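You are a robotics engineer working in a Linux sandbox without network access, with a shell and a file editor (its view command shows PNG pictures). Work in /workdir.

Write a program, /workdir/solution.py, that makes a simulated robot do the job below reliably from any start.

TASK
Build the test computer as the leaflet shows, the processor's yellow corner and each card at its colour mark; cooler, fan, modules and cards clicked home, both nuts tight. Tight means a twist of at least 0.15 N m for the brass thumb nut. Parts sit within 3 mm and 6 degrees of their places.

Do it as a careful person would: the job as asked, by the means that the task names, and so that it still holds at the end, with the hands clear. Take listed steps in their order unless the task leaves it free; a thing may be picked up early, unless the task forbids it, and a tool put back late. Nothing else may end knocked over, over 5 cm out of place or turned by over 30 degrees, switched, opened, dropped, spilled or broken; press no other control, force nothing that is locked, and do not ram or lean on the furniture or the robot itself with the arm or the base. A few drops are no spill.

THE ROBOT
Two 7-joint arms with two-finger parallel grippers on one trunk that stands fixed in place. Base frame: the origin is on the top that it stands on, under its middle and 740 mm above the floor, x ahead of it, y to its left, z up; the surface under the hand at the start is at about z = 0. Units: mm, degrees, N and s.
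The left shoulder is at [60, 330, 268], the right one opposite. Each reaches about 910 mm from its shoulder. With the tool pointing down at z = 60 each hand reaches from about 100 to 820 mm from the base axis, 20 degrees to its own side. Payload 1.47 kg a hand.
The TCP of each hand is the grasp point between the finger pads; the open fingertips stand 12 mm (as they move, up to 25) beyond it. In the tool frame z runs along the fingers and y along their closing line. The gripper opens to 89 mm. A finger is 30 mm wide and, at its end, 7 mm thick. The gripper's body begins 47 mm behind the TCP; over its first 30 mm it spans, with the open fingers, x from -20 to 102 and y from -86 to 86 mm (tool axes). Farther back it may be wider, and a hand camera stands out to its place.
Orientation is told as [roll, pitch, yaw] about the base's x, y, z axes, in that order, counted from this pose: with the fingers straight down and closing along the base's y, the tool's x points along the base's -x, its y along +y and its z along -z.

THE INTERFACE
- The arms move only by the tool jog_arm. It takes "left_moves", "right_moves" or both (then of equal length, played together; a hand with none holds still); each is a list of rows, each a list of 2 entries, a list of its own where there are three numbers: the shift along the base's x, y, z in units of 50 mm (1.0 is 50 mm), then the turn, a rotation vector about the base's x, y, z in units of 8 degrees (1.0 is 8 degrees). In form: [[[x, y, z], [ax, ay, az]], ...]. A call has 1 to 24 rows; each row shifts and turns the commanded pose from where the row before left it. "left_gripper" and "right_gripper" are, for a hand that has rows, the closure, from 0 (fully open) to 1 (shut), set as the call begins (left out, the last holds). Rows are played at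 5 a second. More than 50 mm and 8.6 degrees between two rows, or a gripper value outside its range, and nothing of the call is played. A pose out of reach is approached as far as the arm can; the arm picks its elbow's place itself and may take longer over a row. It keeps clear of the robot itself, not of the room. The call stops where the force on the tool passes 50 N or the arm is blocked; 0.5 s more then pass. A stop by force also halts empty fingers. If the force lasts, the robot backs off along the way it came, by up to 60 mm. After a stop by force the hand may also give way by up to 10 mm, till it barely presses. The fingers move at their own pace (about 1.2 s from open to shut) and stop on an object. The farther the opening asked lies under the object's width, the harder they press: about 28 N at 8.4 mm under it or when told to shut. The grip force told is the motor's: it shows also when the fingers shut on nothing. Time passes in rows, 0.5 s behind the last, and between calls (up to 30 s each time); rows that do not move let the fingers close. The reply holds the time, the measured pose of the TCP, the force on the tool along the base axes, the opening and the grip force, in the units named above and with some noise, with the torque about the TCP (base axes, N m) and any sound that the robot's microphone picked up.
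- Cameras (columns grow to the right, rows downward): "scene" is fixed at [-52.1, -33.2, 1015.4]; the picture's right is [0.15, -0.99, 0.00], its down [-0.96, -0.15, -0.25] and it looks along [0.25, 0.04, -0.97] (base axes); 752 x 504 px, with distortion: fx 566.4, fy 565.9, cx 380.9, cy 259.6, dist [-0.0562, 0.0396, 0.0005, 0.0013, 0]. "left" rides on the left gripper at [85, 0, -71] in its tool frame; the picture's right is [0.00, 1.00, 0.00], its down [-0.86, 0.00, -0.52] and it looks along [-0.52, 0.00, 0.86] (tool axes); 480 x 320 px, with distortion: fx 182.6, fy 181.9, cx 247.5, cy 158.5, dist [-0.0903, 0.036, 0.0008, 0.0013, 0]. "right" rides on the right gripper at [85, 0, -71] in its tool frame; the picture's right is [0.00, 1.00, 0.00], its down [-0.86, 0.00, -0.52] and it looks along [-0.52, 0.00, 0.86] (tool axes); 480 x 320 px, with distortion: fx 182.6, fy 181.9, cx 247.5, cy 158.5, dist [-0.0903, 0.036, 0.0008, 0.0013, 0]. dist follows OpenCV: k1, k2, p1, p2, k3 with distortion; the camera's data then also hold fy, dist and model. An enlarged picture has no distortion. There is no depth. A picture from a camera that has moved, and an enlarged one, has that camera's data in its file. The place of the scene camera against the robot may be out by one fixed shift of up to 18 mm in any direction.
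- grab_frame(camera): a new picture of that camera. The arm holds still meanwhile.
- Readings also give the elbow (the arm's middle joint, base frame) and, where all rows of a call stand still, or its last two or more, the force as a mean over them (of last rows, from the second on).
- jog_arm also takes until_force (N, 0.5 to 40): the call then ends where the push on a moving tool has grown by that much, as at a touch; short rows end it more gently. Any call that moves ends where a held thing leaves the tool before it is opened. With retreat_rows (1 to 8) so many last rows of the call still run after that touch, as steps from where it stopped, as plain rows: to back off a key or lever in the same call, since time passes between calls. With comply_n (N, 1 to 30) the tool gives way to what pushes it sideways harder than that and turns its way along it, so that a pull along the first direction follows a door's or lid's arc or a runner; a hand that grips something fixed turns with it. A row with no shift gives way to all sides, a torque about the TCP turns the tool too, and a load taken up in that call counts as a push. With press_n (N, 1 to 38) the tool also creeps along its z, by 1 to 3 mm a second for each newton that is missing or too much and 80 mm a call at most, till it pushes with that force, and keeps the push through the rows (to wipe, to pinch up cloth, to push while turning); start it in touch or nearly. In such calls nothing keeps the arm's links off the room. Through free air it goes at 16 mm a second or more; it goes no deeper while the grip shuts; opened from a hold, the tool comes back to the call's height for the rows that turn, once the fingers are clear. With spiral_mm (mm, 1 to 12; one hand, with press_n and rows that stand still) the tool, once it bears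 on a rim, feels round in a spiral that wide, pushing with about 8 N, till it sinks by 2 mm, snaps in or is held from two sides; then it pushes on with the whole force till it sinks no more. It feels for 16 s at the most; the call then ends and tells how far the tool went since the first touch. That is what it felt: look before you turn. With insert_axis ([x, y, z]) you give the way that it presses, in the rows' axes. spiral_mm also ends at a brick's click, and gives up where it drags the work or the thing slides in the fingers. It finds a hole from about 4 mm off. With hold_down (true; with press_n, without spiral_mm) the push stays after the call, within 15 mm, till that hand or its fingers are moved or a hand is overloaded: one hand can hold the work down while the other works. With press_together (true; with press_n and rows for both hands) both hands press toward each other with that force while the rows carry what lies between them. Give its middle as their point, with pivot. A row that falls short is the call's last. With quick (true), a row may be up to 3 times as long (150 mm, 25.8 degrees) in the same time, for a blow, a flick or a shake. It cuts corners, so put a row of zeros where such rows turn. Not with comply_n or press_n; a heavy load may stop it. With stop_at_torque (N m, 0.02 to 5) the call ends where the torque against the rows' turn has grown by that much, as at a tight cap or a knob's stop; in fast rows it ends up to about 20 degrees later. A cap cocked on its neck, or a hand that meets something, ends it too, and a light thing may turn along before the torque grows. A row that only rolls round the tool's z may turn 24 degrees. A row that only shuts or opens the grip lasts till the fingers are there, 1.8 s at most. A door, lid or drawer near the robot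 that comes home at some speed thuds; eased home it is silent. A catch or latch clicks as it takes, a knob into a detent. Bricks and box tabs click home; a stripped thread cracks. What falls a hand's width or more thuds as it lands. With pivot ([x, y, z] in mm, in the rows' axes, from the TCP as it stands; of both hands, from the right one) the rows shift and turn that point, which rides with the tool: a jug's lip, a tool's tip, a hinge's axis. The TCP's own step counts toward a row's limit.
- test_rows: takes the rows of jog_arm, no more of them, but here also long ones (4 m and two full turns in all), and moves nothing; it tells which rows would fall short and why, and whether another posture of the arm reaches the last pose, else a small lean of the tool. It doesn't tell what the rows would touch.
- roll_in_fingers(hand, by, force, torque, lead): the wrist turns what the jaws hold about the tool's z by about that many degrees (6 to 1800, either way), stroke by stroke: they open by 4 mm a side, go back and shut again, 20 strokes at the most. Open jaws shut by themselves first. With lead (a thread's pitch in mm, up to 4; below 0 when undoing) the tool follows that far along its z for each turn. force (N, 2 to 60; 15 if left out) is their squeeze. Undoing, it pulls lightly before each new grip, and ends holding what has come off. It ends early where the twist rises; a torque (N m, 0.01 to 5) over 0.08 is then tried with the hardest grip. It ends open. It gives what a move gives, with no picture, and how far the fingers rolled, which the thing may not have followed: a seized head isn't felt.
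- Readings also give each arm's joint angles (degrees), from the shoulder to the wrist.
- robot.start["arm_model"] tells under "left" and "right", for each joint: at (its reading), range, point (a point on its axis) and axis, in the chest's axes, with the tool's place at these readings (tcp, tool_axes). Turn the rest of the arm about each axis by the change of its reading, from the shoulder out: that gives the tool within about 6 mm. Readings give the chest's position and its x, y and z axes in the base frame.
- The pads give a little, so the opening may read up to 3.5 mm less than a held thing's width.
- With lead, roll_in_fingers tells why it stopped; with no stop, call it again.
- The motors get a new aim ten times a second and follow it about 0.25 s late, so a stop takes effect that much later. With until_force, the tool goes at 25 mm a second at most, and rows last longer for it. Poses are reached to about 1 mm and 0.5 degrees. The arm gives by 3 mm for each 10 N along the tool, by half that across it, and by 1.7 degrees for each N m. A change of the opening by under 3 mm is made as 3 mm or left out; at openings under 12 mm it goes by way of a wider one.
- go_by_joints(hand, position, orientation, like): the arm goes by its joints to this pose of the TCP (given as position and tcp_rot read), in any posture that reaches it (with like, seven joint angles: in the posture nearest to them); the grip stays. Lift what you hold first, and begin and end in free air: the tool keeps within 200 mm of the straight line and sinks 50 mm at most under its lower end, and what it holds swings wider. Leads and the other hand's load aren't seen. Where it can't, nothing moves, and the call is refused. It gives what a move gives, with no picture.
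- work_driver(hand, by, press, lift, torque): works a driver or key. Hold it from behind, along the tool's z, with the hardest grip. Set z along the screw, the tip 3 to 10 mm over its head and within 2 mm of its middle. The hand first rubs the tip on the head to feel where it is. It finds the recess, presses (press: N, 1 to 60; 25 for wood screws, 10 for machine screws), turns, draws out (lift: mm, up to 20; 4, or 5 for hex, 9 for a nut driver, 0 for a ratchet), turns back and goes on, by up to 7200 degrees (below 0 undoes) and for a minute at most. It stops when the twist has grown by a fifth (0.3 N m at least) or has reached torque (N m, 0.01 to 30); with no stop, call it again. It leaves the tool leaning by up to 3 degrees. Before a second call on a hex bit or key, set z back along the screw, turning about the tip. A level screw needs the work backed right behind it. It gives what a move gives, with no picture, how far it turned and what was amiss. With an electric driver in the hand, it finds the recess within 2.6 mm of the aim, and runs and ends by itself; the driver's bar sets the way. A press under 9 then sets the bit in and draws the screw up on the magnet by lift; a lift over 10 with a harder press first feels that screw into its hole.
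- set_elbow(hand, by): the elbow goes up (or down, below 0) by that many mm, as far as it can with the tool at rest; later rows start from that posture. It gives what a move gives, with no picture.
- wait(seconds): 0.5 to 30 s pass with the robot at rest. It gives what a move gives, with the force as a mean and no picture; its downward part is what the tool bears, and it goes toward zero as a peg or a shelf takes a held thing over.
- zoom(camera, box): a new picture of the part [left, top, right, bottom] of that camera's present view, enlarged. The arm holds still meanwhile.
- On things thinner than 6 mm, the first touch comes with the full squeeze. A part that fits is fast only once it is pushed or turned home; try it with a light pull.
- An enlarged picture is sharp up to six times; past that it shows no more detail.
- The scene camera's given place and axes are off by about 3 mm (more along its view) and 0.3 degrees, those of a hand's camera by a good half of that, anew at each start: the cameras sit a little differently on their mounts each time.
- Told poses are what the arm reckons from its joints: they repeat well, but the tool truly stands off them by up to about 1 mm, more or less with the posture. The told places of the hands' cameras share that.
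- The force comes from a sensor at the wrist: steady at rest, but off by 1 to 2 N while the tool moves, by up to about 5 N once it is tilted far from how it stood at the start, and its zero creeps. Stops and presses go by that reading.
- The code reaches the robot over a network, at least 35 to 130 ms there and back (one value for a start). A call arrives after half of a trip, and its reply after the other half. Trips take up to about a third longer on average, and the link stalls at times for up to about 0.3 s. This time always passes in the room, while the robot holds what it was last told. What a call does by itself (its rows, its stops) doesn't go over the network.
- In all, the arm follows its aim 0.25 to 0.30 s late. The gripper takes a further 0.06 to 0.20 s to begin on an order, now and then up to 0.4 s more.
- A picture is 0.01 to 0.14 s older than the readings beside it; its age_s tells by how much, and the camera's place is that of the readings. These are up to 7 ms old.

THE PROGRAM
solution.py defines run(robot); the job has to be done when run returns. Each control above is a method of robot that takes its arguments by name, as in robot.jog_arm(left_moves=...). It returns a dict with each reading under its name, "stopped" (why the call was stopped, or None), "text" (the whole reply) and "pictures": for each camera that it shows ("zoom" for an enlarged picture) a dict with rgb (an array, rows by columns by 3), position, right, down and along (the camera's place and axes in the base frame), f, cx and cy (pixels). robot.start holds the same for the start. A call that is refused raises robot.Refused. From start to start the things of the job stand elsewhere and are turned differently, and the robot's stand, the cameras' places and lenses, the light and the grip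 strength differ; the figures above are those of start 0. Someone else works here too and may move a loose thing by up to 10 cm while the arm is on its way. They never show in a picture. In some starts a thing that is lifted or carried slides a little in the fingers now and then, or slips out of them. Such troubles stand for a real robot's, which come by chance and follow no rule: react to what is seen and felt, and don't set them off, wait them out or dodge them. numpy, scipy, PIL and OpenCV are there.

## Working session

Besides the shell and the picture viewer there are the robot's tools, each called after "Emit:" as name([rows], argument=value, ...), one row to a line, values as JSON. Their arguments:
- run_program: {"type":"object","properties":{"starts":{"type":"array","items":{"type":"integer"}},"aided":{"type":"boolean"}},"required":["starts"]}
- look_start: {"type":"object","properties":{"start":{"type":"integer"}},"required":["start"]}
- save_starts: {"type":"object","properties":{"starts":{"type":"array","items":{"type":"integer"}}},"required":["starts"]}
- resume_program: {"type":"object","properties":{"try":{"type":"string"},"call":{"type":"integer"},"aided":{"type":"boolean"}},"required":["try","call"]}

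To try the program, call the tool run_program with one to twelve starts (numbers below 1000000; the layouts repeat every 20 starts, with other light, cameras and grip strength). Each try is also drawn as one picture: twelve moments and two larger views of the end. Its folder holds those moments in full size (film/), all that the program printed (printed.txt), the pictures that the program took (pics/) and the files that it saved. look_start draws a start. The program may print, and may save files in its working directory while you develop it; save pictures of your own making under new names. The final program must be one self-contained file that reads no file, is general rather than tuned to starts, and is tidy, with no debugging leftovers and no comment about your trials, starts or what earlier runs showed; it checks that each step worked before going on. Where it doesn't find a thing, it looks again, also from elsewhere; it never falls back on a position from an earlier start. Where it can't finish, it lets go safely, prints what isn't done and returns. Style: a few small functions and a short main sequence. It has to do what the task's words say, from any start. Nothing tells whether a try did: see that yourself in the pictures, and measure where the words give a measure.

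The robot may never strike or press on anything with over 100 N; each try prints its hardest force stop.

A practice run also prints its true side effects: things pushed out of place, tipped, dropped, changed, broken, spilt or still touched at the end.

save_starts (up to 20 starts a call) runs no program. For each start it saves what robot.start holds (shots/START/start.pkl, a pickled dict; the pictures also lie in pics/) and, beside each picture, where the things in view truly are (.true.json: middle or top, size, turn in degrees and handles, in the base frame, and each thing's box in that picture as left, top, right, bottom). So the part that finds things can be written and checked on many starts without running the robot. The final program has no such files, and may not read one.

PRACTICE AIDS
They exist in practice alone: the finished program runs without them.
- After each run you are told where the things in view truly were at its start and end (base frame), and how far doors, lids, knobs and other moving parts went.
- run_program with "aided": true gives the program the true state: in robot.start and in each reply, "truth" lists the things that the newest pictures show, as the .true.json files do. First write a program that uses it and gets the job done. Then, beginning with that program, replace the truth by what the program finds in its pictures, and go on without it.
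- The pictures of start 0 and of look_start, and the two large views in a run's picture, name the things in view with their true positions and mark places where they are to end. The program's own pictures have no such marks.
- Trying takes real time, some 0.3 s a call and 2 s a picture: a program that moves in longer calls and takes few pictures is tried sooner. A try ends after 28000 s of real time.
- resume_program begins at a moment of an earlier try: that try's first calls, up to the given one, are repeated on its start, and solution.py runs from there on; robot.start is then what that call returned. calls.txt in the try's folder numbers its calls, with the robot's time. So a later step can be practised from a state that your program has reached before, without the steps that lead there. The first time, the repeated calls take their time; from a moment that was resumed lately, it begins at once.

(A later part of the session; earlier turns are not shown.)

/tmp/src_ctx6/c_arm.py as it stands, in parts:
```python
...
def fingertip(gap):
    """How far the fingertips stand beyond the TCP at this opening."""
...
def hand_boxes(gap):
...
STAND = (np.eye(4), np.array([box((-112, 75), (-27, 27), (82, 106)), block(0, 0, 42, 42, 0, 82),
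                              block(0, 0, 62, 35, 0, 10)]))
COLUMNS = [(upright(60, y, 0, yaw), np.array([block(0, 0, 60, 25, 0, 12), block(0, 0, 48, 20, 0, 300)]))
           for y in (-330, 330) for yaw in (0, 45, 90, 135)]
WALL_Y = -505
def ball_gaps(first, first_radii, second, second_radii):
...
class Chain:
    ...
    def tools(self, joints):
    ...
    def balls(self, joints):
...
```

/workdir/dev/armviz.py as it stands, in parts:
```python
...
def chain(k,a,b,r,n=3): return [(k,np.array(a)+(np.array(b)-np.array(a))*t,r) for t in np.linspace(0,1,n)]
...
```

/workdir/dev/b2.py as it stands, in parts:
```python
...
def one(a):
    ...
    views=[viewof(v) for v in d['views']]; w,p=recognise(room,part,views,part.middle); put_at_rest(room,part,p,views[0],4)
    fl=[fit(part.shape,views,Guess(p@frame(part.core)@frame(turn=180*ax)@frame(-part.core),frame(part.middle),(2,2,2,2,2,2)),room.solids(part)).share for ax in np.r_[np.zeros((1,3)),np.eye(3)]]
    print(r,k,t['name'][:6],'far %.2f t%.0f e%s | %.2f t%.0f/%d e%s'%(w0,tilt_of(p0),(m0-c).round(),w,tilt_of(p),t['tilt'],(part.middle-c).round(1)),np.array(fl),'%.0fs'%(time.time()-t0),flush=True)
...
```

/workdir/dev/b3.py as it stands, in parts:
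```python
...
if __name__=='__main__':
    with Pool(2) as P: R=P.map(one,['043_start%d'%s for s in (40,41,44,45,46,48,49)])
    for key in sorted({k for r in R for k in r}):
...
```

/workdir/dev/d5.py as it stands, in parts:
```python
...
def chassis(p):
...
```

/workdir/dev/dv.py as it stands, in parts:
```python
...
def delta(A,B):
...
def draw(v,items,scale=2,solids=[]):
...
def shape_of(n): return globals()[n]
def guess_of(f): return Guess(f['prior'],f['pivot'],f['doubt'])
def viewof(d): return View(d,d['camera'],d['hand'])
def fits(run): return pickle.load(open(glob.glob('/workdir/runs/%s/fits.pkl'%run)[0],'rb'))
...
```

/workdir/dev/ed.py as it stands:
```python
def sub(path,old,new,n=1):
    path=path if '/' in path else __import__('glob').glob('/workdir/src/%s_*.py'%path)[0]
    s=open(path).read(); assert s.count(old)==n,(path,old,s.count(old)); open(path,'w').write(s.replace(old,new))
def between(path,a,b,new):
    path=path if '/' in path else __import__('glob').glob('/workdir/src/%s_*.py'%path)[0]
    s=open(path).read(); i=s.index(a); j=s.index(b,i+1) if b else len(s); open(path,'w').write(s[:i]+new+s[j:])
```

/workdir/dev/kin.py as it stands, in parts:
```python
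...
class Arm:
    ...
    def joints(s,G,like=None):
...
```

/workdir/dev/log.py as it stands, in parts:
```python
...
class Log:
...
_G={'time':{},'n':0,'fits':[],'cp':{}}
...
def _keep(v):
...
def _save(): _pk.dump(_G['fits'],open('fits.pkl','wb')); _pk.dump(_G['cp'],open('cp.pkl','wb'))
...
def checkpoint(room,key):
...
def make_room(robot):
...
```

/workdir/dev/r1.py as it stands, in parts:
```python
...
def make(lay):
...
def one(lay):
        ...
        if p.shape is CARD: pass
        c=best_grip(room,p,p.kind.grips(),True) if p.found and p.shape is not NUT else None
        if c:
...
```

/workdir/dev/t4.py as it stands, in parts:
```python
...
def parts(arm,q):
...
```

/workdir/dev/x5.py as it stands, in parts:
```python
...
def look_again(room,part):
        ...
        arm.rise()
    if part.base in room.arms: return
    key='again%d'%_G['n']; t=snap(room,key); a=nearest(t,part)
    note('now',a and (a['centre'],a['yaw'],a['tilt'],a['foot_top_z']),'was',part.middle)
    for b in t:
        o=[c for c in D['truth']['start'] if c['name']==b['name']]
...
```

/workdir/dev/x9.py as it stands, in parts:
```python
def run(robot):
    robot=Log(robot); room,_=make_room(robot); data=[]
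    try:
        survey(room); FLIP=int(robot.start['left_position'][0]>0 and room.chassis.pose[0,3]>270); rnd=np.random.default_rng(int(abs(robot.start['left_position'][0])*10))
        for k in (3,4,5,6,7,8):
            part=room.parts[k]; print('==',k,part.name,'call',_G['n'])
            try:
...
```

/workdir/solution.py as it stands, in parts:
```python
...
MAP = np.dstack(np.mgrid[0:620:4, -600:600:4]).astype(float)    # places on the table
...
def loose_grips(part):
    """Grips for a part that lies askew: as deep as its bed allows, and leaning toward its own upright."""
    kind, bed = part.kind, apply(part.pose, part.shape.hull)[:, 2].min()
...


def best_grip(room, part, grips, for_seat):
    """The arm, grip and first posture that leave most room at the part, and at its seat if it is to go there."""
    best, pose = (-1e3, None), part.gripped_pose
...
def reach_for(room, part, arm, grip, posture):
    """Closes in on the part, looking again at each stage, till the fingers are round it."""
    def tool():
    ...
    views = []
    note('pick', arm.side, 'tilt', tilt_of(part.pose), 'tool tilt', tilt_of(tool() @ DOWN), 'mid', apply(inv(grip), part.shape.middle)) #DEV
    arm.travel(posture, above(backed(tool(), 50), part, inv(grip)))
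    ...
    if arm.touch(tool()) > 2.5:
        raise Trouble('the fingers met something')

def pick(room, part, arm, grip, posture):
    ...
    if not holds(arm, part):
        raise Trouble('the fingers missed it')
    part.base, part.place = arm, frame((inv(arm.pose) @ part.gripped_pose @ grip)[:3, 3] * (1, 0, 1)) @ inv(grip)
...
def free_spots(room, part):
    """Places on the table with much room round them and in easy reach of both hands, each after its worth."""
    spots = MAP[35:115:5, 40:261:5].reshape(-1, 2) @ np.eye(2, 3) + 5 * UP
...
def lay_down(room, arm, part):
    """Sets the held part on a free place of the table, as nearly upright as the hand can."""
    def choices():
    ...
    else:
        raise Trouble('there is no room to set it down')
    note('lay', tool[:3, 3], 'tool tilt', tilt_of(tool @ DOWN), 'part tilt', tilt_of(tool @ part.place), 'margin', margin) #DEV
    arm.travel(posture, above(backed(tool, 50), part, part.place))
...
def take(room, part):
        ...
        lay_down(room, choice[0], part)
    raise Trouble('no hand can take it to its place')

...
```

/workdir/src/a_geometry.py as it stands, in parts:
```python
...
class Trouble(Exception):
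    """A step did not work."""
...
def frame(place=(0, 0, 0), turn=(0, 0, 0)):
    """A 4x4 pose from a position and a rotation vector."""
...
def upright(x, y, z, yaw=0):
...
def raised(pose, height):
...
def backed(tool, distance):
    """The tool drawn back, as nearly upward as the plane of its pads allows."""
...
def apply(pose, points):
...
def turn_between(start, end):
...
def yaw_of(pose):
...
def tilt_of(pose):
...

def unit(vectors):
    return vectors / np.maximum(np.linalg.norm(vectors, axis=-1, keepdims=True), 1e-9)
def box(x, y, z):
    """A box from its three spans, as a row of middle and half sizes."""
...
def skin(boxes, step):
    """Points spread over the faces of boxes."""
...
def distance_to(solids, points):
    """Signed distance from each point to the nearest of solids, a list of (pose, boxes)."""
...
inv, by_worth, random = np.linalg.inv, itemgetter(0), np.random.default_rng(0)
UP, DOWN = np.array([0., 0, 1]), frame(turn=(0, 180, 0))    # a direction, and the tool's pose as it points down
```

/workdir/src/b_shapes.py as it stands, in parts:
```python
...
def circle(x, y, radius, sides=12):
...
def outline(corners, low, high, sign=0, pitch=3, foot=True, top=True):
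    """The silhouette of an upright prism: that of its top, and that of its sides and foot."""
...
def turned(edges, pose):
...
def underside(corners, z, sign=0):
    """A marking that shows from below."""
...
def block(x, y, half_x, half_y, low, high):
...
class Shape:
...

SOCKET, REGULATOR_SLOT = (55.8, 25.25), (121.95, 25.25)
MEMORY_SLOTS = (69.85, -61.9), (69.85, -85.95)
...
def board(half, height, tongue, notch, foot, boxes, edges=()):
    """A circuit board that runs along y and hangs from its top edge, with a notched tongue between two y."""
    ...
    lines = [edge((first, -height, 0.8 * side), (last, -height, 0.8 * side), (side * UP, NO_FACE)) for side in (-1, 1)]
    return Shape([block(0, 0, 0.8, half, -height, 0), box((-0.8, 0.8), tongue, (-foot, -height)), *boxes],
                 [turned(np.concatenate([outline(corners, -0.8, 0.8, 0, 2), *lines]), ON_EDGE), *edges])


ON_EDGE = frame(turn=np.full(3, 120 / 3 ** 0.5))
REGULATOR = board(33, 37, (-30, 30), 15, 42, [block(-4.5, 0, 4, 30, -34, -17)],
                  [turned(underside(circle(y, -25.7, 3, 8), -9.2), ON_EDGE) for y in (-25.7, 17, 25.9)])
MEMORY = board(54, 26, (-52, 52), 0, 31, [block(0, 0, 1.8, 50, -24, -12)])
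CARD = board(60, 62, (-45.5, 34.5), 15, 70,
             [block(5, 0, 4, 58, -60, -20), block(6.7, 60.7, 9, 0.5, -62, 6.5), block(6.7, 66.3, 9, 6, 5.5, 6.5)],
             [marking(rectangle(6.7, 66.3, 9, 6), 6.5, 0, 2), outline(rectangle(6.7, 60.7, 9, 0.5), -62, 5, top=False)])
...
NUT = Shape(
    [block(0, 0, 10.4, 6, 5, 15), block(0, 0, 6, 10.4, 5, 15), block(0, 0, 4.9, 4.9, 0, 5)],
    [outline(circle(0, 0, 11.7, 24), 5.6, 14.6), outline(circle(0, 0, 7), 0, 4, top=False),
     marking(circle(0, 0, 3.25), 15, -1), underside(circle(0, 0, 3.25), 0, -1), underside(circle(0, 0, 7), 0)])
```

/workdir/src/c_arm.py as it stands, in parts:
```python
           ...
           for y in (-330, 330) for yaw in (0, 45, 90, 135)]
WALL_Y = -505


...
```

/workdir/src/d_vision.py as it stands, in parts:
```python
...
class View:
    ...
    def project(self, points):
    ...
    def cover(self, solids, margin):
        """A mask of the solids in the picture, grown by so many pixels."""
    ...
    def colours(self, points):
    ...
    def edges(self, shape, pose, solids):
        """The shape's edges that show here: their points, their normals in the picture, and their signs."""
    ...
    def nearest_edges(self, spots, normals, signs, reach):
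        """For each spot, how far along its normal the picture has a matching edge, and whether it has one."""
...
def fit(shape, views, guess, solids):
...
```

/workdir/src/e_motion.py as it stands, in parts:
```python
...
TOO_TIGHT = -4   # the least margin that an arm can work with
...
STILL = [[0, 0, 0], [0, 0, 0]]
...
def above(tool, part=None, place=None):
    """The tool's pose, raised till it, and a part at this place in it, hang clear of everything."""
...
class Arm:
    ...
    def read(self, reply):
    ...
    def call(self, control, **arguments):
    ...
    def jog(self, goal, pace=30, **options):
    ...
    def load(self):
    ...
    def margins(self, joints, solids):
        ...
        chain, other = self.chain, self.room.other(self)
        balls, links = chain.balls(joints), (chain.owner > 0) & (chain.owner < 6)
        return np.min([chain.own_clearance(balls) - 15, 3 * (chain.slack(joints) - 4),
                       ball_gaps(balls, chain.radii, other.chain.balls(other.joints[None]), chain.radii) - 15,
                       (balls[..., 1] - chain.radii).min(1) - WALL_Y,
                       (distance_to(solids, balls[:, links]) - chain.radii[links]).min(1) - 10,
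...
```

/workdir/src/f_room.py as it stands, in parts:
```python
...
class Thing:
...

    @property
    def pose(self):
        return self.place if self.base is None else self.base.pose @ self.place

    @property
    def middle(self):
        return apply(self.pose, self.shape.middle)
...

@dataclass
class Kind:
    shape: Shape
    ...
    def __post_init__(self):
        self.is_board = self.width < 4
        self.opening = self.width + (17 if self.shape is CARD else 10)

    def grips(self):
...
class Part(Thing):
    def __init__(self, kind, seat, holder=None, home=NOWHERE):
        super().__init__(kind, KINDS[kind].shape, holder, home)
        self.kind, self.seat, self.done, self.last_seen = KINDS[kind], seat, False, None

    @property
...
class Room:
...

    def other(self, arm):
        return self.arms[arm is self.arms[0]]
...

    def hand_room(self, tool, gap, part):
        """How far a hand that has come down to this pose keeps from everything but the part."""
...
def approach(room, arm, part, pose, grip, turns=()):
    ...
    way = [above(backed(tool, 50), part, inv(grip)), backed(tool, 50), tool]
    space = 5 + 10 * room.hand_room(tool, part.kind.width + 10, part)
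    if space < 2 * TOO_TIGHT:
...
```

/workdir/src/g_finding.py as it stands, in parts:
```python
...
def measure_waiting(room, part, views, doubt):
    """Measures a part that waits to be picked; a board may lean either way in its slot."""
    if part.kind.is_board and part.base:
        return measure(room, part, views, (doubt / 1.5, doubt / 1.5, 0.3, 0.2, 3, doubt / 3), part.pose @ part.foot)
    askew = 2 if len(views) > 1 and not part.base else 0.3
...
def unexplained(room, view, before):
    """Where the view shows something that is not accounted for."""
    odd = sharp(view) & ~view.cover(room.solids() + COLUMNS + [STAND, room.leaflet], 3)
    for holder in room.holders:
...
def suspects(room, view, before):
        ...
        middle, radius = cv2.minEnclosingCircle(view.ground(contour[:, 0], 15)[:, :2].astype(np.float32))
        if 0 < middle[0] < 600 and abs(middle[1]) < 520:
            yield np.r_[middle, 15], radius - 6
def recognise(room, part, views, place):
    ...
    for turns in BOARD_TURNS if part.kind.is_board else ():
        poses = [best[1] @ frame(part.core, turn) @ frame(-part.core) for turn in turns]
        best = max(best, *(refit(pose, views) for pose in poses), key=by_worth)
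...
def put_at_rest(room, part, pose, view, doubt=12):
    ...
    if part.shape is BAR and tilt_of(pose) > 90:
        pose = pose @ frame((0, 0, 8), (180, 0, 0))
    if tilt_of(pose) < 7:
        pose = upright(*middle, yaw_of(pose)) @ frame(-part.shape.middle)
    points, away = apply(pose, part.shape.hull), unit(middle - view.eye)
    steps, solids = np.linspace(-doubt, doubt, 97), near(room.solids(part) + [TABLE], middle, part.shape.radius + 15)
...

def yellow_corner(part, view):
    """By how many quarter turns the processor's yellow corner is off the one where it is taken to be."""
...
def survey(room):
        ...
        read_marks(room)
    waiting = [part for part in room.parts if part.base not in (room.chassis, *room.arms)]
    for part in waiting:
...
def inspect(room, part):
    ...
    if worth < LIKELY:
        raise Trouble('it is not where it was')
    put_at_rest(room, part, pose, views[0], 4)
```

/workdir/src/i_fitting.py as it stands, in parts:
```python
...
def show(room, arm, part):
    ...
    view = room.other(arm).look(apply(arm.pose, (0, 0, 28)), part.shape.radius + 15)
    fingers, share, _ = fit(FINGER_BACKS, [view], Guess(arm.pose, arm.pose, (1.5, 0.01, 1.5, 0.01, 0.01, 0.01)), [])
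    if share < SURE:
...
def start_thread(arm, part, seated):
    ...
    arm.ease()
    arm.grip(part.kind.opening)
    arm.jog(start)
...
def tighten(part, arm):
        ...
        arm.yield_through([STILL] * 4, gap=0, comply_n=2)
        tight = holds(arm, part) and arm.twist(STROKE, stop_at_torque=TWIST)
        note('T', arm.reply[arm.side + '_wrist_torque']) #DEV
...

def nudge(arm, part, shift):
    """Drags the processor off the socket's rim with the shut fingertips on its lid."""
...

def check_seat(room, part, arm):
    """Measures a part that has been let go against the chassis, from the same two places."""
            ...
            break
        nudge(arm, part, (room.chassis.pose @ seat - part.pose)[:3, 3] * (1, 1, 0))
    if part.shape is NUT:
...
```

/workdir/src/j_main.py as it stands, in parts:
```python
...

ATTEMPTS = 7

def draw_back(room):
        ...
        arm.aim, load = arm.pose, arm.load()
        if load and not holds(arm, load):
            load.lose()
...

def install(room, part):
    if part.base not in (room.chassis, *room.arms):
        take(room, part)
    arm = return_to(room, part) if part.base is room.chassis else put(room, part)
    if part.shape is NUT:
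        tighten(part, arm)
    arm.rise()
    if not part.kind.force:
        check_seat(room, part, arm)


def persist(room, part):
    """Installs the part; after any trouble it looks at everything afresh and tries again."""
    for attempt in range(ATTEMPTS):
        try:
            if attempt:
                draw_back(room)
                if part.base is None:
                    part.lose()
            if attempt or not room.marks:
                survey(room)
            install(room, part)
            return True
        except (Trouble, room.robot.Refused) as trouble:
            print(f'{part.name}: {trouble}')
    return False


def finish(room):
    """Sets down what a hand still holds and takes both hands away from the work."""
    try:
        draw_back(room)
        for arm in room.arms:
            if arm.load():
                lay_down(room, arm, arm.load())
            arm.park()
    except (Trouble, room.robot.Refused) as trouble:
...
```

```bash
cd /workdir && export PYTHONPATH=$PYTHONPATH:dev; python3 - <<'E'
from dv import *
res={}
for s in (40,44,45,46,48,49):
    F=fits('043_start%d'%s)
    for k,f in enumerate(F):
        if k and F[k-1]['name']=='FINGER_BACKS' and f['share']>.6:
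            v=viewof(f['views'][0]); sh=shape_of(f['name']); h={'CARD':62,'MEMORY':26,'REGULATOR':37}[f['name']]
            P,n,sg=v.edges(sh,f['pose'],[]); W=apply(f['pose'],P); u=v.project(W); m,ok=v.nearest_edges(u,n,sg,2.5)
            dz=((v.project(W+f['pose'][:3,2])-u)*n).sum(1); dy=((v.project(W+f['pose'][:3,1])-u)*n).sum(1)
            line=(np.abs(P[:,2]+h)<.01)&(np.abs(P[:,1])<28)&(np.abs(P[:,1]-15*(f['name']!='MEMORY'))>3)
            notch=(np.abs(np.abs(P[:,1]-15*(f['name']!='MEMORY'))-2)<.01)&(P[:,2]<-h-.1)
            foot=(P[:,2]==P[:,2].min())&(np.abs(dz)>.5)
            r=res.setdefault(f['name'],[])
            r.append([ok[line].mean(),np.median((m/dz)[line&ok]),ok[notch].mean(),np.median((m/dy)[notch&ok]),np.median((m/dz)[foot&ok])])
for k,r in res.items(): print(k,np.nanmean(r,0),np.nanstd(r,0))
E
```

```text
REGULATOR [ 0.8   0.16  0.56  0.03 -0.  ] [0.4  0.02 0.42 0.11 0.03]
MEMORY [0.78 0.44 0.65 0.04 0.42] [0.15 0.09 0.35 0.39 0.38]
CARD [ 0.99 -0.89  0.7  -0.42  0.16] [0.02 0.24 0.16 0.52 0.32]
numpy/_core/fromnumeric.py:3860: RuntimeWarning: Mean of empty slice.
  return _methods._mean(a, axis=axis, dtype=dtype,
numpy/_core/_methods.py:144: RuntimeWarning: invalid value encountered in scalar divide
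  ret = ret.dtype.type(ret / rcount)
<stdin>:14: RuntimeWarning: Mean of empty slice.
```

```bash
cd /workdir && export PYTHONPATH=$PYTHONPATH:dev; python3 - <<'E'
from dv import *
ims=[]
for s in (40,41,44,45,46,48,49):
    F=fits('043_start%d'%s)
    for k,f in enumerate(F):
        if f['name']=='REGULATOR' and 'prior' in f and not len(f['solids']):
            v=viewof(f['views'][0]); m=fit(REGULATOR,[v],guess_of(f),[])
            print(s,k,f['doubt'][[0,2,4]],'%.2f %.2f'%(f['share'],m.share),delta(f['prior'],f['pose']),delta(f['prior'],m.pose))
            if np.abs(delta(f['pose'],m.pose)).max()>1 or m.share<.6: ims.append(draw(v,[(REGULATOR,m.pose)],1.3))
montage(ims[:3],3,'v/a.png')
E
```

```text
40 83 [1.5 1.5 2. ] 0.79 0.72 [ 0.06  0.75 -1.37 -0.25  0.57  0.1 ] [ 0.07  0.78 -1.38 -0.29  0.67  0.12]
41 79 [1.5 1.5 2. ] 0.88 0.84 [ 0.13 -2.03 -0.83  0.11  0.98  0.  ] [ 0.13 -2.03 -0.75  0.1   0.96  0.  ]
44 69 [1.5 1.5 2. ] 0.63 0.59 [ 0.    1.6  -0.5   2.51 -0.2   0.04] [ 0.06  2.   -3.18  2.09 -3.54  0.62]
44 70 [4. 7. 4.] 0.85 0.75 [-0.01  1.77 -6.11  2.66  0.48 -0.08] [-0.01  1.76 -6.09  2.65  0.53 -0.09]
45 120 [1.5 1.5 2. ] 0.89 0.79 [ 0.11 -3.09 -0.69 -0.16  0.81  0.  ] [ 0.12 -3.09 -0.65 -0.17  0.87  0.  ]
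46 75 [1.5 1.5 2. ] 0.68 0.64 [ 0.    1.74 -0.93  0.19  0.01  0.  ] [ 0.01  1.73 -0.91  0.23  0.09  0.  ]
46 76 [4. 7. 4.] 0.70 0.67 [ 0.    1.76 -0.94  0.17  0.02  0.  ] [ 0.02  1.76 -0.92  0.21  0.11  0.  ]
46 77 [ 5.  7. 14.] 0.71 0.67 [ 0.    1.77 -0.94  0.17  0.02  0.  ] [ 0.02  1.76 -0.92  0.21  0.11  0.  ]
48 71 [1.5 1.5 2. ] 0.84 0.73 [ 0.09  0.19 -4.18 -0.97  0.82 -0.14] [ 0.06  0.19 -3.96 -0.94  0.57 -0.1 ]
49 70 [1.5 1.5 2. ] 0.80 0.51 [-0.14  1.86 -0.79 -0.4  -1.01  0.  ] [-0.13  1.16 -0.79 -0.37 -1.01  0.  ]
```

View /workdir/v/a.png

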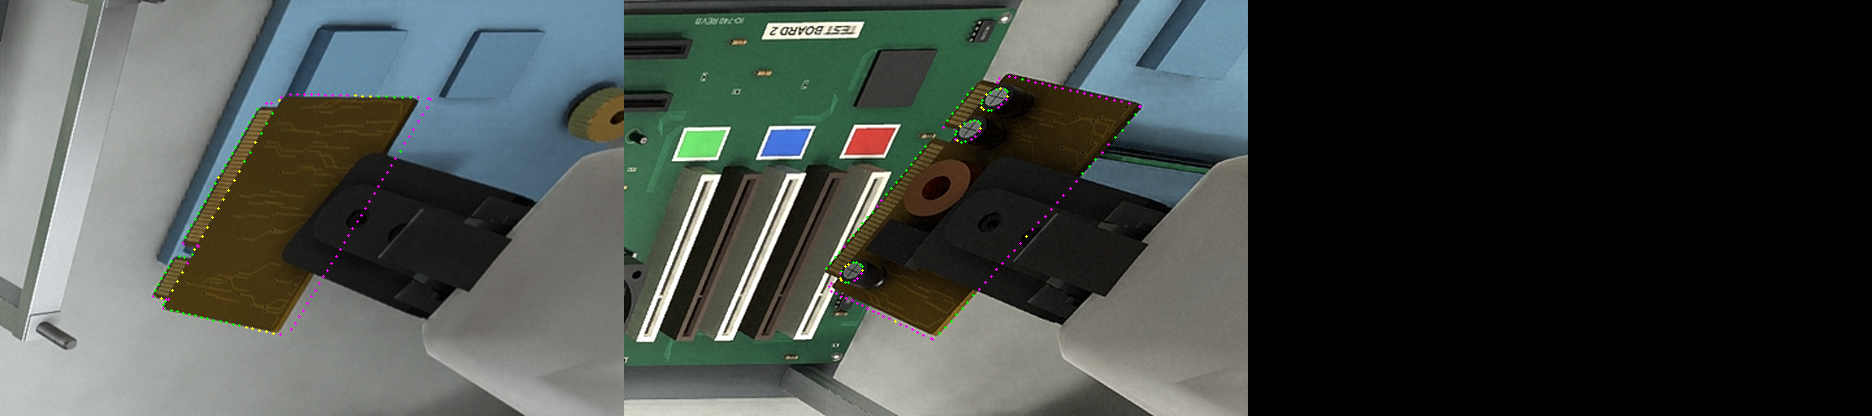

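```bash
cd /workdir && python3 - <<'E'
import sys; sys.path.append('dev')
from ed import *
sub('b',"""REGULATOR = board(33, 37, (-30, 30), 15, 42, [block(-4.5, 0, 4, 30, -34, -17)],
                  [turned(underside(circle(y, -25.7, 3, 8), -9.2), ON_EDGE) for y in (-25.7, 17, 25.9)])""",
"REGULATOR = board(33, 37, (-30, 30), 15, 42, [block(-5, 0, 4.2, 30, -34, -17)])")
sub('b',"ON_EDGE = frame(turn=np.full(3, 120 / 3 ** 0.5))\n","")
sub('b',"""    return Shape([block(0, 0, 0.8, half, -height, 0), box((-0.8, 0.8), tongue, (-foot, -height)), *boxes],
                 [turned(np.concatenate([outline(corners, -0.8, 0.8, 0, 2), *lines]), ON_EDGE), *edges])""",
"""    flat = np.concatenate([outline(corners, -0.8, 0.8, 0, 2), *lines])
    return Shape([block(0, 0, 0.8, half, -height, 0), box((-0.8, 0.8), tongue, (-foot, -height)), *boxes],
                 [turned(flat, frame(turn=np.full(3, 120 / 3 ** 0.5))), *edges])""")
sub('g',"""        pose = pose @ frame((0, 0, 8), (180, 0, 0))
""","""        pose = pose @ frame((0, 0, 8), (180, 0, 0))
    if part.shape is REGULATOR and wrong_face(pose, view):
        pose = pose @ upright(0, 0, 0, 180)
""")
sub('g',"def yellow_corner(",'''def wrong_face(pose, view):
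    """Whether the regulator clearly shows its bare back where this pose has its row of components, or the reverse."""
    row, bare = (view.colours(apply(pose, np.linspace((0, -28, z), (0, 28, z))))[:, 0] for z in (-26, -7))
    facing_eye = unit(apply(inv(pose), view.eye))[0]
    return abs(facing_eye) > 0.5 and (facing_eye < 0) != (np.mean(row < 0.7 * bare) > 0.2)


def yellow_corner(''')

# ---- wall
sub('c',"WALL_Y = -505\n","")
sub('e',"(balls[..., 1] - chain.radii).min(1) - WALL_Y,","(balls[..., 1] - chain.radii).min(1) - self.room.wall,")
sub('f',"""    def other(self, arm):""","""    @property
    def wall(self):
        \"\"\"How far to the right the arms may go: the wall stands beyond the stand, and beyond all that is on the table.\"\"\"
        return min(-505, *(part.middle[1] - 45 for part in self.parts))

    def other(self, arm):""")
sub('g',"if 0 < middle[0] < 600 and abs(middle[1]) < 520:","if -50 < middle[0] < 640 and abs(middle[1]) < 620:")

# ---- other hand during a hand-over
sub('e',"""        balls, links = chain.balls(joints), (chain.owner > 0) & (chain.owner < 6)
""","""        balls, links = chain.balls(joints), (chain.owner > 0) & (chain.owner < 6)
        shunned = chain.owner < (6 if other.load() and not other.load().ready else 7)    # hands may meet to pass a part
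""")
sub('e',"ball_gaps(balls, chain.radii, other.chain.balls(other.joints[None]), chain.radii) - 15,",
 "ball_gaps(balls, chain.radii, other.chain.balls(other.joints[None])[:, shunned], chain.radii[shunned]) - 15,")

# ---- kinds and parts
sub('f',"""        self.opening = self.width + (17 if self.shape is CARD else 10)
""","""        self.core = self.shape.skin[:, 2].min() / 2 * UP if self.is_board else self.shape.middle

    def width_in(self, grip):
        return -2 * self.core[2] if is_edgewise(grip) else self.width

    def opening_for(self, grip):
        return self.width_in(grip) + (17 if self.shape is CARD and not is_edgewise(grip) else 10)
""")
sub('f',"@dataclass\n",'''def is_edgewise(grip):
    """Whether the fingers close on a part's top and bottom."""
    return abs(grip[2, 1]) > 0.8


@dataclass
''')
between('f',"    @property\n    def core(self):","    @property\n    def gripped_pose","")
sub('f',"""        self.kind, self.seat, self.done, self.last_seen = KINDS[kind], seat, False, None
""","""        self.kind, self.seat, self.last_seen = KINDS[kind], seat, None
        self.ready, self.failed = False, []    # whether it can be fitted as it is held; grips that came to nothing
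""")
sub('f',"room.hand_room(tool, part.kind.width + 10, part)","room.hand_room(tool, part.kind.width_in(grip) + 10, part)")
sub('g',"frame(part.core, turn) @ frame(-part.core)","frame(part.kind.core, turn) @ frame(-part.kind.core)")
sub('g',"""    if part.kind.is_board and part.base:
""","""    if part.base in room.arms:
        return measure(room, part, views, (doubt, 1, 1, 0.5, doubt + 1, doubt + 1), part.pose @ frame(part.kind.core))
    if part.kind.is_board and part.base:
""")
sub('i',"arm.grip(part.kind.opening)","arm.grip(part.kind.width + 10)")
between('i',"def nudge(","def check_seat","")
sub('i',"nudge(arm, part, (room.chassis.pose @ seat - part.pose)[:3, 3] * (1, 1, 0))",
"""lid = upright(*apply(part.pose, (0, 0, 4.6 + fingertip(0))), yaw_of(arm.pose @ DOWN)) @ DOWN
        drag(arm, lid, (room.chassis.pose @ seat - part.pose)[:3, 3] * (1, 1, 0))""")
E
cat > src/h_taking.py <<'E'


# ---------------------------------------------------------------- taking the parts

LEANS = range(-30, 76, 5)    # about the closing line; above 0 the hand's camera is on the upper side


def holds(arm, width):
    return max(0.87 * width - 2, 0.7) < arm.gap < width + 3


def lowest(tool, gap):
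    return apply(tool, skin(hand_boxes(gap), 200))[:, 2].min()


def loose_grips(part):
    """Grips for a part that lies askew: as deep as its bed allows, and leaning toward its own upright."""
    kind, bed = part.kind, part.bed
    tip, asides = fingertip(kind.width), np.linspace(-0.4, 0.4, 5) * part.shape.radius
    for yaw, pitch, aside, higher in itertools.product(kind.grip_yaws, range(-180, 180, 10), asides, (0, 4, 8)):
        tool = part.pose @ upright(*kind.core, yaw) @ DOWN @ frame(turn=(0, pitch, 0)) @ frame((aside, 0, 15 - tip))
        lean, askew = np.degrees(np.arcsin(tool[2, :2].clip(-1, 1)))
        if tool[2, 2] < 0 and -32 < lean < 50 and abs(askew) < 35:
            tool = backed(tool, max(bed + 2 - lowest(tool, kind.width), 0) + higher)
            x, _, z = apply(inv(tool), part.middle)
            depth, left = tip - z, max(LEANS[0] - pitch, pitch - 55, 0)
            if depth > 0:
                worth = 3 * min(depth, 12) - abs(x) + x * np.sin(np.radians(pitch)) * 1.5
                yield worth - left - 0.1 * abs(pitch) - 0.2 * abs(lean) - abs(askew), inv(part.pose) @ tool


def edge_grips(part):
    """Grips across a lying board, level or at its slant, and to one side so that the other hand has room."""
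    half, far = -part.kind.core[2], min(38, part.shape.boxes[0, 4] - 11)
    for aside, roll, pitch in itertools.product({-far, -22, 22, far}, (-90, 90), (-90, 90)):
        tips = part.pose @ frame(part.kind.core + (0, aside, 0), (roll, 0, 0)) @ frame(turn=(0, pitch, 0))
        slant, level = tilt_of(tips @ DOWN), upright(*tips[:3, 3], yaw_of(tips @ DOWN)) @ DOWN
        for worth, pose in (-slant, tips), (5 - slant, raised(level, -half * abs(tips[2, 1]) * (slant > 8))):
            if slant < (45 if pose is tips else 20):
                yield worth + abs(aside) / 2, inv(part.pose) @ pose @ frame((0, 0, -fingertip(2 * half)))


def best_grip(room, part, grips, arms, for_seat):
    """The arm, grip and first posture that leave most room at the part, and at its seat if it is to go there."""
    best, pose = (-1e3, None), part.gripped_pose
    for worth, grip in sorted(grips, key=by_worth, reverse=True):
        if worth < best[0]:
            break
        shut = 5 + 10 * room.hand_room(pose @ grip, part.kind.width_in(grip) + 2, part)
        for arm in arms:
            failures = sum(arm is other and alike(pose @ grip, tool) for other, tool in part.failed)
            most = worth - 0.02 * abs(pose[1, 3] - arm.chain.points[0, 1]) - 12 * failures
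            needed = max(25 + best[0] - most, TOO_TIGHT)
            if needed < min(25, shut):
                margin, posture = approach(room, arm, part, pose, grip)
                if for_seat and margin > needed:
                    margin = min(margin, best_seat(room, arm, part, grip)[0])
                if margin > needed:
                    best = most + min(margin, shut, 25) - 25, (arm, grip, posture)
    return best[1]


def reach_for(room, part, arm, grip, posture):
    """Closes in on the part, looking again at each stage, till the fingers are round it."""
    def tool():
        return part.gripped_pose @ grip

    views, deeper = [], 8 * is_edgewise(grip)    # beside a lying board the fingers go down till they touch
    note('pick', arm.side, 'tilt', tilt_of(part.pose), 'tool tilt', tilt_of(tool() @ DOWN), 'mid', apply(inv(grip), part.shape.middle)) #DEV
    arm.travel(posture, above(backed(tool(), 50), part, inv(grip)))
    arm.grip(part.kind.opening_for(grip))
    clear = min(apply(part.pose, part.shape.skin)[:, 2].max() + 12 - lowest(tool(), arm.gap), 50)
    for span, doubt in (40, 3), (5, 1):
        views.append(arm.look(part.middle, part.shape.span + span))
        if not measure_waiting(room, part, views, doubt):
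            raise Trouble('it is not where it was')
        arm.glide(backed(tool(), clear), until_force=8)
    arm.glide(backed(tool(), 3), within=0.7, until_force=6)
    if arm.touch(backed(tool(), -deeper)) > 2.5 + deeper:
        raise Trouble('the fingers met something')
    if deeper:
        note('edge', (inv(tool()) @ arm.pose)[:3, 3], arm.force) #DEV
        arm.jog(backed(arm.pose, fingertip(part.kind.width_in(grip)) - fingertip(arm.gap) - 1))


def pick(room, part, arm, grip, posture):
    part.failed.append((arm, part.gripped_pose @ grip))
    reach_for(room, part, arm, grip, posture)
    arm.grip(0)
    if not holds(arm, part.kind.width_in(grip)):
        raise Trouble('the fingers missed it')
    part.failed.pop()
    part.base, part.place = arm, frame((inv(arm.pose) @ part.gripped_pose @ grip)[:3, 3] * (1, 0, 1)) @ inv(grip)


def free_spots(room, part):
    """Places on the table with much room round them and in easy reach of both hands, each after its worth."""
    spots = MAP[35:115:5, 40:261:5].reshape(-1, 2) @ np.eye(2, 3) + 5 * UP
    free = distance_to(room.obstacles(part), spots) - part.shape.radius
    away = np.linalg.norm(spots[:, None, :2] - [arm.chain.points[0, :2] for arm in room.arms], axis=2)
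    worth = np.minimum(free, 70) - 0.3 * np.maximum(np.abs(away - 480) - 170, 0).sum(1) - 1e3 * (free < 15)
    for _ in range(8):
        best = worth.argmax()
        yield worth[best], spots[best] * (1, 1, 0)
        worth[np.linalg.norm(spots - spots[best], axis=1) < 50] -= 100


def lay_down(room, arm, part):
    """Sets the held part on a free place of the table, as nearly upright as the hand can."""
    def choices():
        spots = list(free_spots(room, part))
        for lean in LEANS:
            tool = DOWN @ frame(turn=(0, lean, 0))
            bottom = apply(tool @ part.place, part.shape.hull)[:, 2].min()
            drop = max(bottom + 1.5 - lowest(tool, arm.gap), 0)
            tool = frame(-apply(tool @ part.place, part.shape.middle) * (1, 1, 0) + (drop - bottom) * UP) @ tool
            for (worth, spot), yaw in itertools.product(spots, range(0, 360, 30)):
                yield worth / 3 - tilt_of(tool @ part.place) - drop - 0.1 * abs(lean), upright(*spot, yaw) @ tool

    for _, tool in sorted(choices(), key=by_worth, reverse=True):
        margin, posture = approach(room, arm, part, tool @ part.place, inv(part.place))
        if margin > 12:
            break
    else:
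        raise Trouble('there is no room to set it down')
    note('lay', tool[:3, 3], 'tool tilt', tilt_of(tool @ DOWN), 'part tilt', tilt_of(tool @ part.place), 'margin', margin) #DEV
    arm.travel(posture, above(backed(tool, 50), part, part.place))
    arm.glide(backed(tool, 25), within=3, until_force=8)
    arm.touch(backed(tool, -3), 2.5)
    part.set(part.pose, None)
    arm.grip(arm.gap + 12)
    arm.rise()


def hand_over(room, giver, part):
    """Passes a board that is held by its edges to the other hand, which takes its faces; else lays it down."""
    held, taker, mirror = inv(part.place), room.other(giver), giver.chain.mirror
    hand = [(held, hand_boxes(giver.gap))]
    grips = [(worth, grip) for worth, grip in part.kind.grips()
             if distance_to(hand, apply(grip, skin(hand_boxes(20), 8))).min() > 3]
    giver.go(frame((340, 0, 290), (-45 * mirror, 0, 0)) @ upright(0, 0, 0, 90 * mirror * np.sign(held[0, 2])) @ held)
    choice = best_grip(room, part, grips, [taker], True)
    if not choice:
        return lay_down(room, giver, part)
    try:
        pick(room, part, *choice)
        part.ready = True
    finally:
        idle = room.other(part.base)
        idle.grip(idle.gap + 14)
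        idle.jog(idle.aim @ frame((0, 0, -110)), 15)
        idle.park()


def drag(arm, tool, shift):
    """Sets the shut fingertips on a thing, with the tool at about this pose, and drags it by the shift."""
    arm.glide(above(tool), gap=0)
    arm.glide(raised(tool, 8), until_force=8)
    arm.touch(raised(tool, -8), 2.5)
    arm.yield_through([STILL] * 2 + [[list((shift + 1.5 * unit(shift)) / 20 / 50), [0, 0, 0]]] * 20, press_n=3)
    arm.rise()


def drag_clear(room, part):
    """Drags a part that no hand can take toward where there is more room."""
    points, solids = apply(part.pose, part.shape.skin) + 2.5 * UP, room.obstacles(part)
    top = max(points[np.linalg.norm((points - part.middle)[:, :2], axis=1) < 10, 2]) - 2.5
    around = np.c_[circle(*part.middle[:2], part.shape.radius + 12, 24), np.full(24, part.bed + 3)]

    def worth(shift):
        way = np.concatenate([points + shift * share for share in (0.3, 0.6, 1)])
        far = np.linalg.norm(part.middle + shift - (330, 0, 0))
        return (distance_to(solids, around + shift) > 0).sum() - (distance_to(solids, way) < 0).sum() - far / 15

    def choices():
        for arm, yaw in itertools.product(room.arms, range(0, 360, 30)):
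            tool = upright(*part.middle[:2], top + fingertip(0), yaw) @ DOWN
            way = [above(tool), tool, frame(shift) @ tool]
            posture, margin = arm.posture_for(way)
            yield min(margin, *(5 + 10 * room.hand_room(pose, 0, part) for pose in way[1:])), arm, tool, posture

    shift = max(np.c_[circle(0, 0, 40, 16), np.zeros(16)], key=worth)
    margin, arm, tool, posture = max(choices(), key=by_worth)
    note('drag', arm.side, shift, 'margin', margin) #DEV
    if margin < TOO_TIGHT:
        raise Trouble('no hand can get at it')
    arm.travel(posture, above(tool))
    drag(arm, tool, shift)
    part.place = frame(shift) @ part.place


def fetch(room, part, arms):
    """Picks the part up, if possible in a grip in which it can be fitted, and else with one of these arms."""
    if not part.found:
        search_elsewhere(room, part)
    if part.base is None:
        inspect(room, part)
    room.before = overlook(room)
    stands = tilt_of(part.pose) < (60 if part.kind.is_board else 30)
    choice = stands and best_grip(room, part, part.kind.grips(), room.arms, True)
    part.ready = bool(choice)
    choice = choice or best_grip(room, part, (edge_grips if part.kind.is_board else loose_grips)(part), arms, False)
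    if choice:
        pick(room, part, *choice)
        part.base.rise()
    elif part.base is None and not (stands and part.kind.is_board):
        drag_clear(room, part)
    else:
        raise Trouble('no hand can take it to its place')


def take(room, part):
    """Gets the part into a hand, in a grip in which it can be fitted; first rights, moves or passes it if need be."""
    arms = room.arms
    for _ in range(9):
        if part.base not in room.arms:
            fetch(room, part, arms)
        elif part.ready:
            return
        elif part.kind.is_board:
            arms = [room.other(part.base)]
            hand_over(room, part.base, part)
        else:
            lay_down(room, part.base, part)
    raise Trouble('it cannot be got into a good grip')
E
python3 - <<'E'
import sys; sys.path.append('dev')
from ed import *
sub('a',"def unit(",'''def alike(first, second):
    return np.linalg.norm((first - second)[:3, 3]) < 12 and np.linalg.norm(turn_between(first, second)) < 25


def unit(''')
sub('f',"    def hand_room(",'''    def obstacles(self, *without):
        return self.solids(*without) + COLUMNS + [STAND, self.leaflet]

    def hand_room(''')
sub('g',"view.cover(room.solids() + COLUMNS + [STAND, room.leaflet], 3)","view.cover(room.obstacles(), 3)")
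sub('i',"holds(arm, part) and","holds(arm, part.kind.width) and")
sub('j',"not holds(arm, load)","not holds(arm, load.kind.width_in(inv(load.place)))")
between('j',"def install(","def finish",'''def install(room, part):
    if part.base is room.chassis:
        arm = return_to(room, part)
    else:
        take(room, part)
        arm = put(room, part)
    if part.shape is NUT:
        tighten(part, arm)
    arm.rise()
    if not part.kind.force:
        check_seat(room, part, arm)


def persist(room, parts):
    """Installs parts of one kind, in any order. After any trouble it looks at everything afresh and tries again."""
    troubles, troubled = 0, False
    while parts and troubles < PATIENCE:
        try:
            if troubled:
                draw_back(room)
                if parts[0].base is None:
                    parts[0].lose()
            if troubled or not room.marks:
                survey(room)
            if parts[0].base is None and troubles % 2 == 0 and troubled:
                parts.append(parts.pop(0))    # another one may be in its way
            troubled = False
            install(room, parts[0])
            parts.pop(0).done = True
        except (Trouble, room.robot.Refused) as trouble:
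            print(f'{parts[0].name}: {trouble}')
            troubles, troubled = troubles + 1, True
    return not parts


''')
sub('j',"ATTEMPTS = 7","PATIENCE = 12    # troubles with one kind of part")
between('j',"def run(",None,'''def run(robot):
    room = Room(robot)
    built = all(persist(room, [part for part in room.parts if part.name == name]) for name in KINDS)
    finish(room)
    print('The computer is built.' if built else 'Not done: ' + ', '.join(p.name for p in room.parts if not p.done))
''')
sub('f',"self.kind, self.seat, self.last_seen = KINDS[kind], seat, None","self.kind, self.seat, self.done, self.last_seen = KINDS[kind], seat, False, None")
E
cat > dev/x7.py <<'E'
def note(*a): print('  *',*[np.round(x,2) if isinstance(x,float) else x for x in a])
_install,_survey,_overlook,_rise,_travel=install,survey,overlook,Arm.rise,Arm.travel
def survey(room):
    _survey(room); k='s%d'%_G['n']; checkpoint(room,k); note('surveyed',k,[p.name for p in room.parts if not p.found])
def overlook(room):
    w=_overlook(room); _G['cp']['wide%d'%_G['n']]={a.side:_keep(v) for a,v in w.items()}; return w
def install(room,part):
    k=room.parts.index(part)
    if _G.get('k')!=k:
        _G['k']=k; print('==',k,part.name,'call',_G['n']); checkpoint(room,k if k not in _G['cp'] else 'p%d'%_G['n'])
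    _install(room,part)
def _drop(arm,how):
    part=arm.load(); k=part and arm.room.parts.index(part); D=globals().get('DROP',{})
    if D.get(k,'')[:1]==how and part.ready:
        spec=D.pop(k); note('DROP',spec); return float(spec[1:] or 0)
def _let(arm):
    arm.grip(arm.gap+14); arm.call('wait',seconds=1); arm.grip(0); raise Trouble('dropped on purpose')
def rise(arm):
    h=_drop(arm,'l')
    if h: arm.jog(raised(arm.aim,h),10); arm.jog(frame((3,3,0))@arm.aim); _let(arm)
    _rise(arm)
def travel(arm,posture,goal):
    f=_drop(arm,'t') if arm.load() and (not arm.load().kind.is_board or abs(arm.aim[2,3]-290)<1) else None
    if f:
        p=arm.joints+(posture-arm.joints)*f; pose=arm.chain.tools(p[None])[0]; _travel(arm,p,pose); _let(arm)
    _travel(arm,posture,goal)
Arm.rise,Arm.travel=rise,travel
def run(robot):
    robot=Log(robot); t0=_tm.time(); left=[]
    try:
        room,resumed=make_room(robot); print('== - start call',_G['n'])
        todo=[p for k,p in enumerate(room.parts) if not p.done and k not in globals().get('SKIP',()) and k<=globals().get('LAST',99)]
        all(persist(room,[p for p in todo if p.name==name]) for name in KINDS)
        left=[room.parts.index(p) for p in todo if not p.done]; finish(room)
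    except Exception: _tb.print_exc(); left.append('crash')
    _save(); print('RESULT',left or 'built','real %.0f cpu %.0f'%(_tm.time()-t0,_tm.process_time()),*['%s %d/%.0f'%(k[:3],*v) for k,v in _G['time'].items()],' '*1700+'.')
E
sed -i 's/best_grip(room,p,p.kind.grips(),True)/best_grip(room,p,p.kind.grips(),room.arms,True)/' dev/r1.py; sed -i 's/-WALL_Y/-arm.room.wall/' dev/r1.py; sed -i 's/part\.core/part.kind.core/g' dev/b2.py
cat > dev/h1.py <<'E'
from dv import *
exec(open('dev/r1.py').read().split('def one')[0])
room=make(15)
for k in (3,4,6):
  part=room.parts[k]
  for face in (90,-90):
    part.set(upright(200,-200 if k<6 else 200,0,30)@frame(turn=(0,face,0))@frame(-part.kind.core),None); part.place=raised(part.place,-part.bed)
    rest=part.place; c=best_grip(room,part,edge_grips(part),room.arms,False); print(part.name,face,c and (c[0].side,apply(inv(c[1]),part.kind.core),approach(room,c[0],part,part.pose,c[1])[0]))
    for giver in room.arms:
      out=[]
      for w,held in list(edge_grips(part))[1::2]:
        mirror=giver.chain.mirror; taker=room.other(giver); keep=giver.joints,giver.pose
        tool=frame((340, 0, 290), (-45 * mirror, 0, 0)) @ upright(0, 0, 0, 90 * mirror * np.sign(held[0, 2])) @ held
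        J,m=giver.posture_for([tool]); giver.joints,giver.pose=J,tool; part.base,part.place=giver,inv(held)
        hand=[(held,hand_boxes(part.kind.width_in(held)))]
        grips=[(w,g) for w,g in part.kind.grips() if distance_to(hand, apply(g, skin(hand_boxes(20), 8))).min() > 3]
        c=J is not None and best_grip(room,part,grips,[taker],True)
        out.append('y%.0f z%.1f m%.0f n%d %s'%(held[1,3],tool[2,2],m,len(grips),c and 'y%.0f p%.0f m%.0f'%(apply(c[1],(0,0,24))[1],tilt_of(c[1]@DOWN),approach(room,taker,part,part.pose,c[1])[0])))
        giver.joints,giver.pose=keep; part.base,part.place=None,rest
      print('   ',giver.side[0],' | '.join(out[:4]))
E
export PYTHONPATH=$PYTHONPATH:dev; time python3 dev/h1.py
```

```text
regulator 90 None
    r y-22 z-0.7 m35 n16 None | y-22 z-0.7 m7 n16 None | y22 z-0.7 m35 n16 y-15 p30 m35 | y22 z-0.7 m-4 n16 y-15 p30 m35
    l y-22 z-0.7 m35 n16 y15 p0 m35 | y-22 z-0.7 m35 n16 y15 p0 m35 | y22 z-0.7 m35 n16 y-15 p0 m35 | y22 z-0.7 m35 n16 y-15 p0 m35
regulator -90 ('left', array([-22.  ,  -0.  ,  23.87]), np.float64(10.681602787904865))
    r y-22 z-0.7 m35 n16 y15 p30 m35 | y-22 z-0.7 m-4 n16 y15 p30 m35 | y22 z-0.7 m35 n16 y-15 p30 m31 | y22 z-0.7 m7 n16 y-15 p30 m31
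    l y-22 z-0.7 m35 n16 y15 p0 m35 | y-22 z-0.7 m35 n16 y15 p0 m35 | y22 z-0.7 m35 n16 y-15 p0 m35 | y22 z-0.7 m35 n16 y-15 p0 m35
memory module 90 None
    r y38 z-0.7 m35 n48 y-0 p10 m35 | y38 z-0.7 m-12 n48 y-0 p10 m35 | y-38 z-0.7 m35 n48 y-0 p0 m35 | y-38 z-0.7 m7 n48 y-0 p0 m35
    l y38 z-0.7 m35 n48 y0 p0 m35 | y38 z-0.7 m35 n48 y0 p0 m35 | y-38 z-0.7 m35 n48 y0 p0 m35 | y-38 z-0.7 m35 n48 y0 p0 m35
memory module -90 None
    r y38 z-0.7 m35 n48 y-0 p0 m35 | y38 z-0.7 m7 n48 y-0 p0 m35 | y-38 z-0.7 m35 n48 y0 p10 m35 | y-38 z-0.7 m-12 n48 y0 p10 m35
    l y38 z-0.7 m35 n48 y-0 p0 m35 | y38 z-0.7 m35 n48 y-0 p0 m35 | y-38 z-0.7 m35 n48 y-0 p0 m35 | y-38 z-0.7 m35 n48 y-0 p0 m35
card 90 ('right', array([38.  ,  0.  , 18.67]), np.float64(35.0))
    r y38 z-0.7 m35 n42 y-0 p0 m35 | y38 z-0.7 m-3 n42 y-0 p0 m35 | y-38 z-0.7 m35 n42 y-0 p0 m35 | y-38 z-0.7 m16 n42 y-0 p0 m35
    l y38 z-0.7 m35 n42 y-15 p30 m6 | y38 z-0.7 m35 n42 y-15 p30 m6 | y-38 z-0.7 m35 n42 y0 p30 m35 | y-38 z-0.7 m35 n42 y0 p30 m35
card -90 ('right', array([38.  ,  0.  , 18.67]), np.float64(35.0))
    r y38 z-0.7 m35 n42 y-0 p0 m35 | y38 z-0.7 m16 n42 y-0 p0 m35 | y-38 z-0.7 m35 n42 y-0 p0 m35 | y-38 z-0.7 m-3 n42 y-0 p0 m35
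    l y38 z-0.7 m35 n42 None | y38 z-0.7 m35 n42 None | y-38 z-0.7 m35 n42 y15 p30 m35 | y-38 z-0.7 m35 n42 y15 p30 m35
real	1m18.255s
user	1m17.664s
sys	0m0.036s
```

```bash
cd /workdir && python3 - <<'E'
import sys; sys.path.append('dev')
from ed import *
sub('h','''def best_grip(room, part, grips, arms, for_seat):
    """The arm, grip and first posture that leave most room at the part, and at its seat if it is to go there."""''',
'''def grips_beside(part, held):
    """The grips for fitting a board that keep clear of a hand that holds it so."""
    hand, fingers = [(held, hand_boxes(part.kind.width_in(held)))], skin(hand_boxes(20), 8)
    return [(worth, grip) for worth, grip in part.kind.grips() if distance_to(hand, apply(grip, fingers)).min() > 3]


def room_onward(room, arm, part, grip):
    """The room at the seat for this grip, or for the other hand if the part has to be passed to it."""
    if not is_edgewise(grip):
        return best_seat(room, arm, part, grip)[0]
    return 25 * any(best_seat(room, room.other(arm), part, second)[0] > 0 for _, second in grips_beside(part, grip))


def best_grip(room, part, grips, arms, for_seat=True):
    """The arm, grip and first posture that leave most room at the part, and at its seat if it is to go there."""''')
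sub('h',"margin = min(margin, best_seat(room, arm, part, grip)[0])","margin = min(margin, room_onward(room, arm, part, grip))")
between('h',"    held, taker, mirror =","    if not choice:\n        return lay_down","""    held, mirror = inv(part.place), giver.chain.mirror
    slant = frame(turn=(-45 * mirror, 0, 0)) @ upright(0, 0, 0, 90 * mirror * np.sign(held[0, 2]))
    meetings = [upright(340, 0, 290, yaw) @ slant @ held for yaw in (0, -15, 15, -30, 30)]
    giver.go(max(meetings, key=lambda tool: min(giver.posture_for([tool])[1], 20)))
    choice = best_grip(room, part, grips_beside(part, held), [room.other(giver)])
""")
between('h',"def fetch(","    if choice:\n        pick",'''def fetch(room, part):
    """Picks the part up, if possible in a grip in which it can be fitted."""
    if not part.found:
        search_elsewhere(room, part)
    if part.base is None:
        inspect(room, part)
    room.before, is_board = overlook(room), part.kind.is_board
    stands = tilt_of(part.pose) < (60 if is_board else 30)
    choice = stands and best_grip(room, part, part.kind.grips(), room.arms)
    part.ready = bool(choice)
    choice = choice or best_grip(room, part, edge_grips(part) if is_board else loose_grips(part), room.arms, is_board)
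''')
sub('h',"not (stands and part.kind.is_board)","not (stands and is_board)")
sub('h',"    arms = room.arms\n    for _ in range(9):","    for _ in range(9):")
sub('h',"fetch(room, part, arms)","fetch(room, part)")
sub('h',"            arms = [room.other(part.base)]\n","")
s=open('dev/h1.py').read()
s=s.replace("200,-200 if k<6 else 200,0,30","150,-170 if k<6 else 200,0,30").replace("room.arms,False)","room.arms)")
s=s.replace("        J,m=giver.posture_for([tool]);","        tool=max([upright(340,0,0,y)@frame((-340,0,0))@tool for y in (0,-15,15,-30,30)],key=lambda t:min(giver.posture_for([t])[1],20)); J,m=giver.posture_for([tool]);").replace("for face in (90,-90)","for face in (90,)").replace("[1::2]","[::2][:4]")
open('dev/h1.py','w').write(s)
E
export PYTHONPATH=$PYTHONPATH:dev; time python3 dev/h1.py
```

```text
regulator 90 ('left', array([22.  ,  0.  , 23.87]), np.float64(13.185389877922873))
    r y-22 z-0.7 m35 n16 None | y-22 z-0.7 m35 n16 None | y22 z-0.7 m35 n16 y-15 p30 m35 | y22 z-0.7 m35 n16 y-15 p30 m35
    l y-22 z-0.7 m35 n16 y15 p0 m35 | y-22 z-0.7 m35 n16 y15 p0 m35 | y22 z-0.7 m35 n16 y-15 p0 m35 | y22 z-0.7 m35 n16 y-15 p0 m35
memory module 90 ('left', array([-38.  ,  -0.  ,  24.81]), np.float64(15.302671116434565))
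    r y38 z-0.7 m35 n48 y-0 p10 m35 | y38 z-0.7 m33 n48 y-0 p0 m35 | y-38 z-0.7 m35 n48 y-0 p0 m35 | y-38 z-0.7 m35 n48 y-0 p0 m35
    l y38 z-0.7 m35 n48 y0 p0 m35 | y38 z-0.7 m35 n48 y0 p0 m35 | y-38 z-0.7 m35 n48 y0 p0 m35 | y-38 z-0.7 m35 n48 y0 p0 m35
card 90 ('right', array([-38.  ,   0.  ,  18.67]), np.float64(35.0))
    r y38 z-0.7 m35 n42 y-0 p0 m35 | y38 z-0.7 m35 n42 y-0 p0 m35 | y-38 z-0.7 m35 n42 y-0 p0 m35 | y-38 z-0.7 m35 n42 y-0 p0 m35
    l y38 z-0.7 m35 n42 y-15 p30 m6 | y38 z-0.7 m35 n42 y-15 p30 m6 | y-38 z-0.7 m35 n42 y0 p30 m35 | y-38 z-0.7 m35 n42 y0 p30 m35
real	0m32.324s
user	0m31.505s
sys	0m0.108s
```

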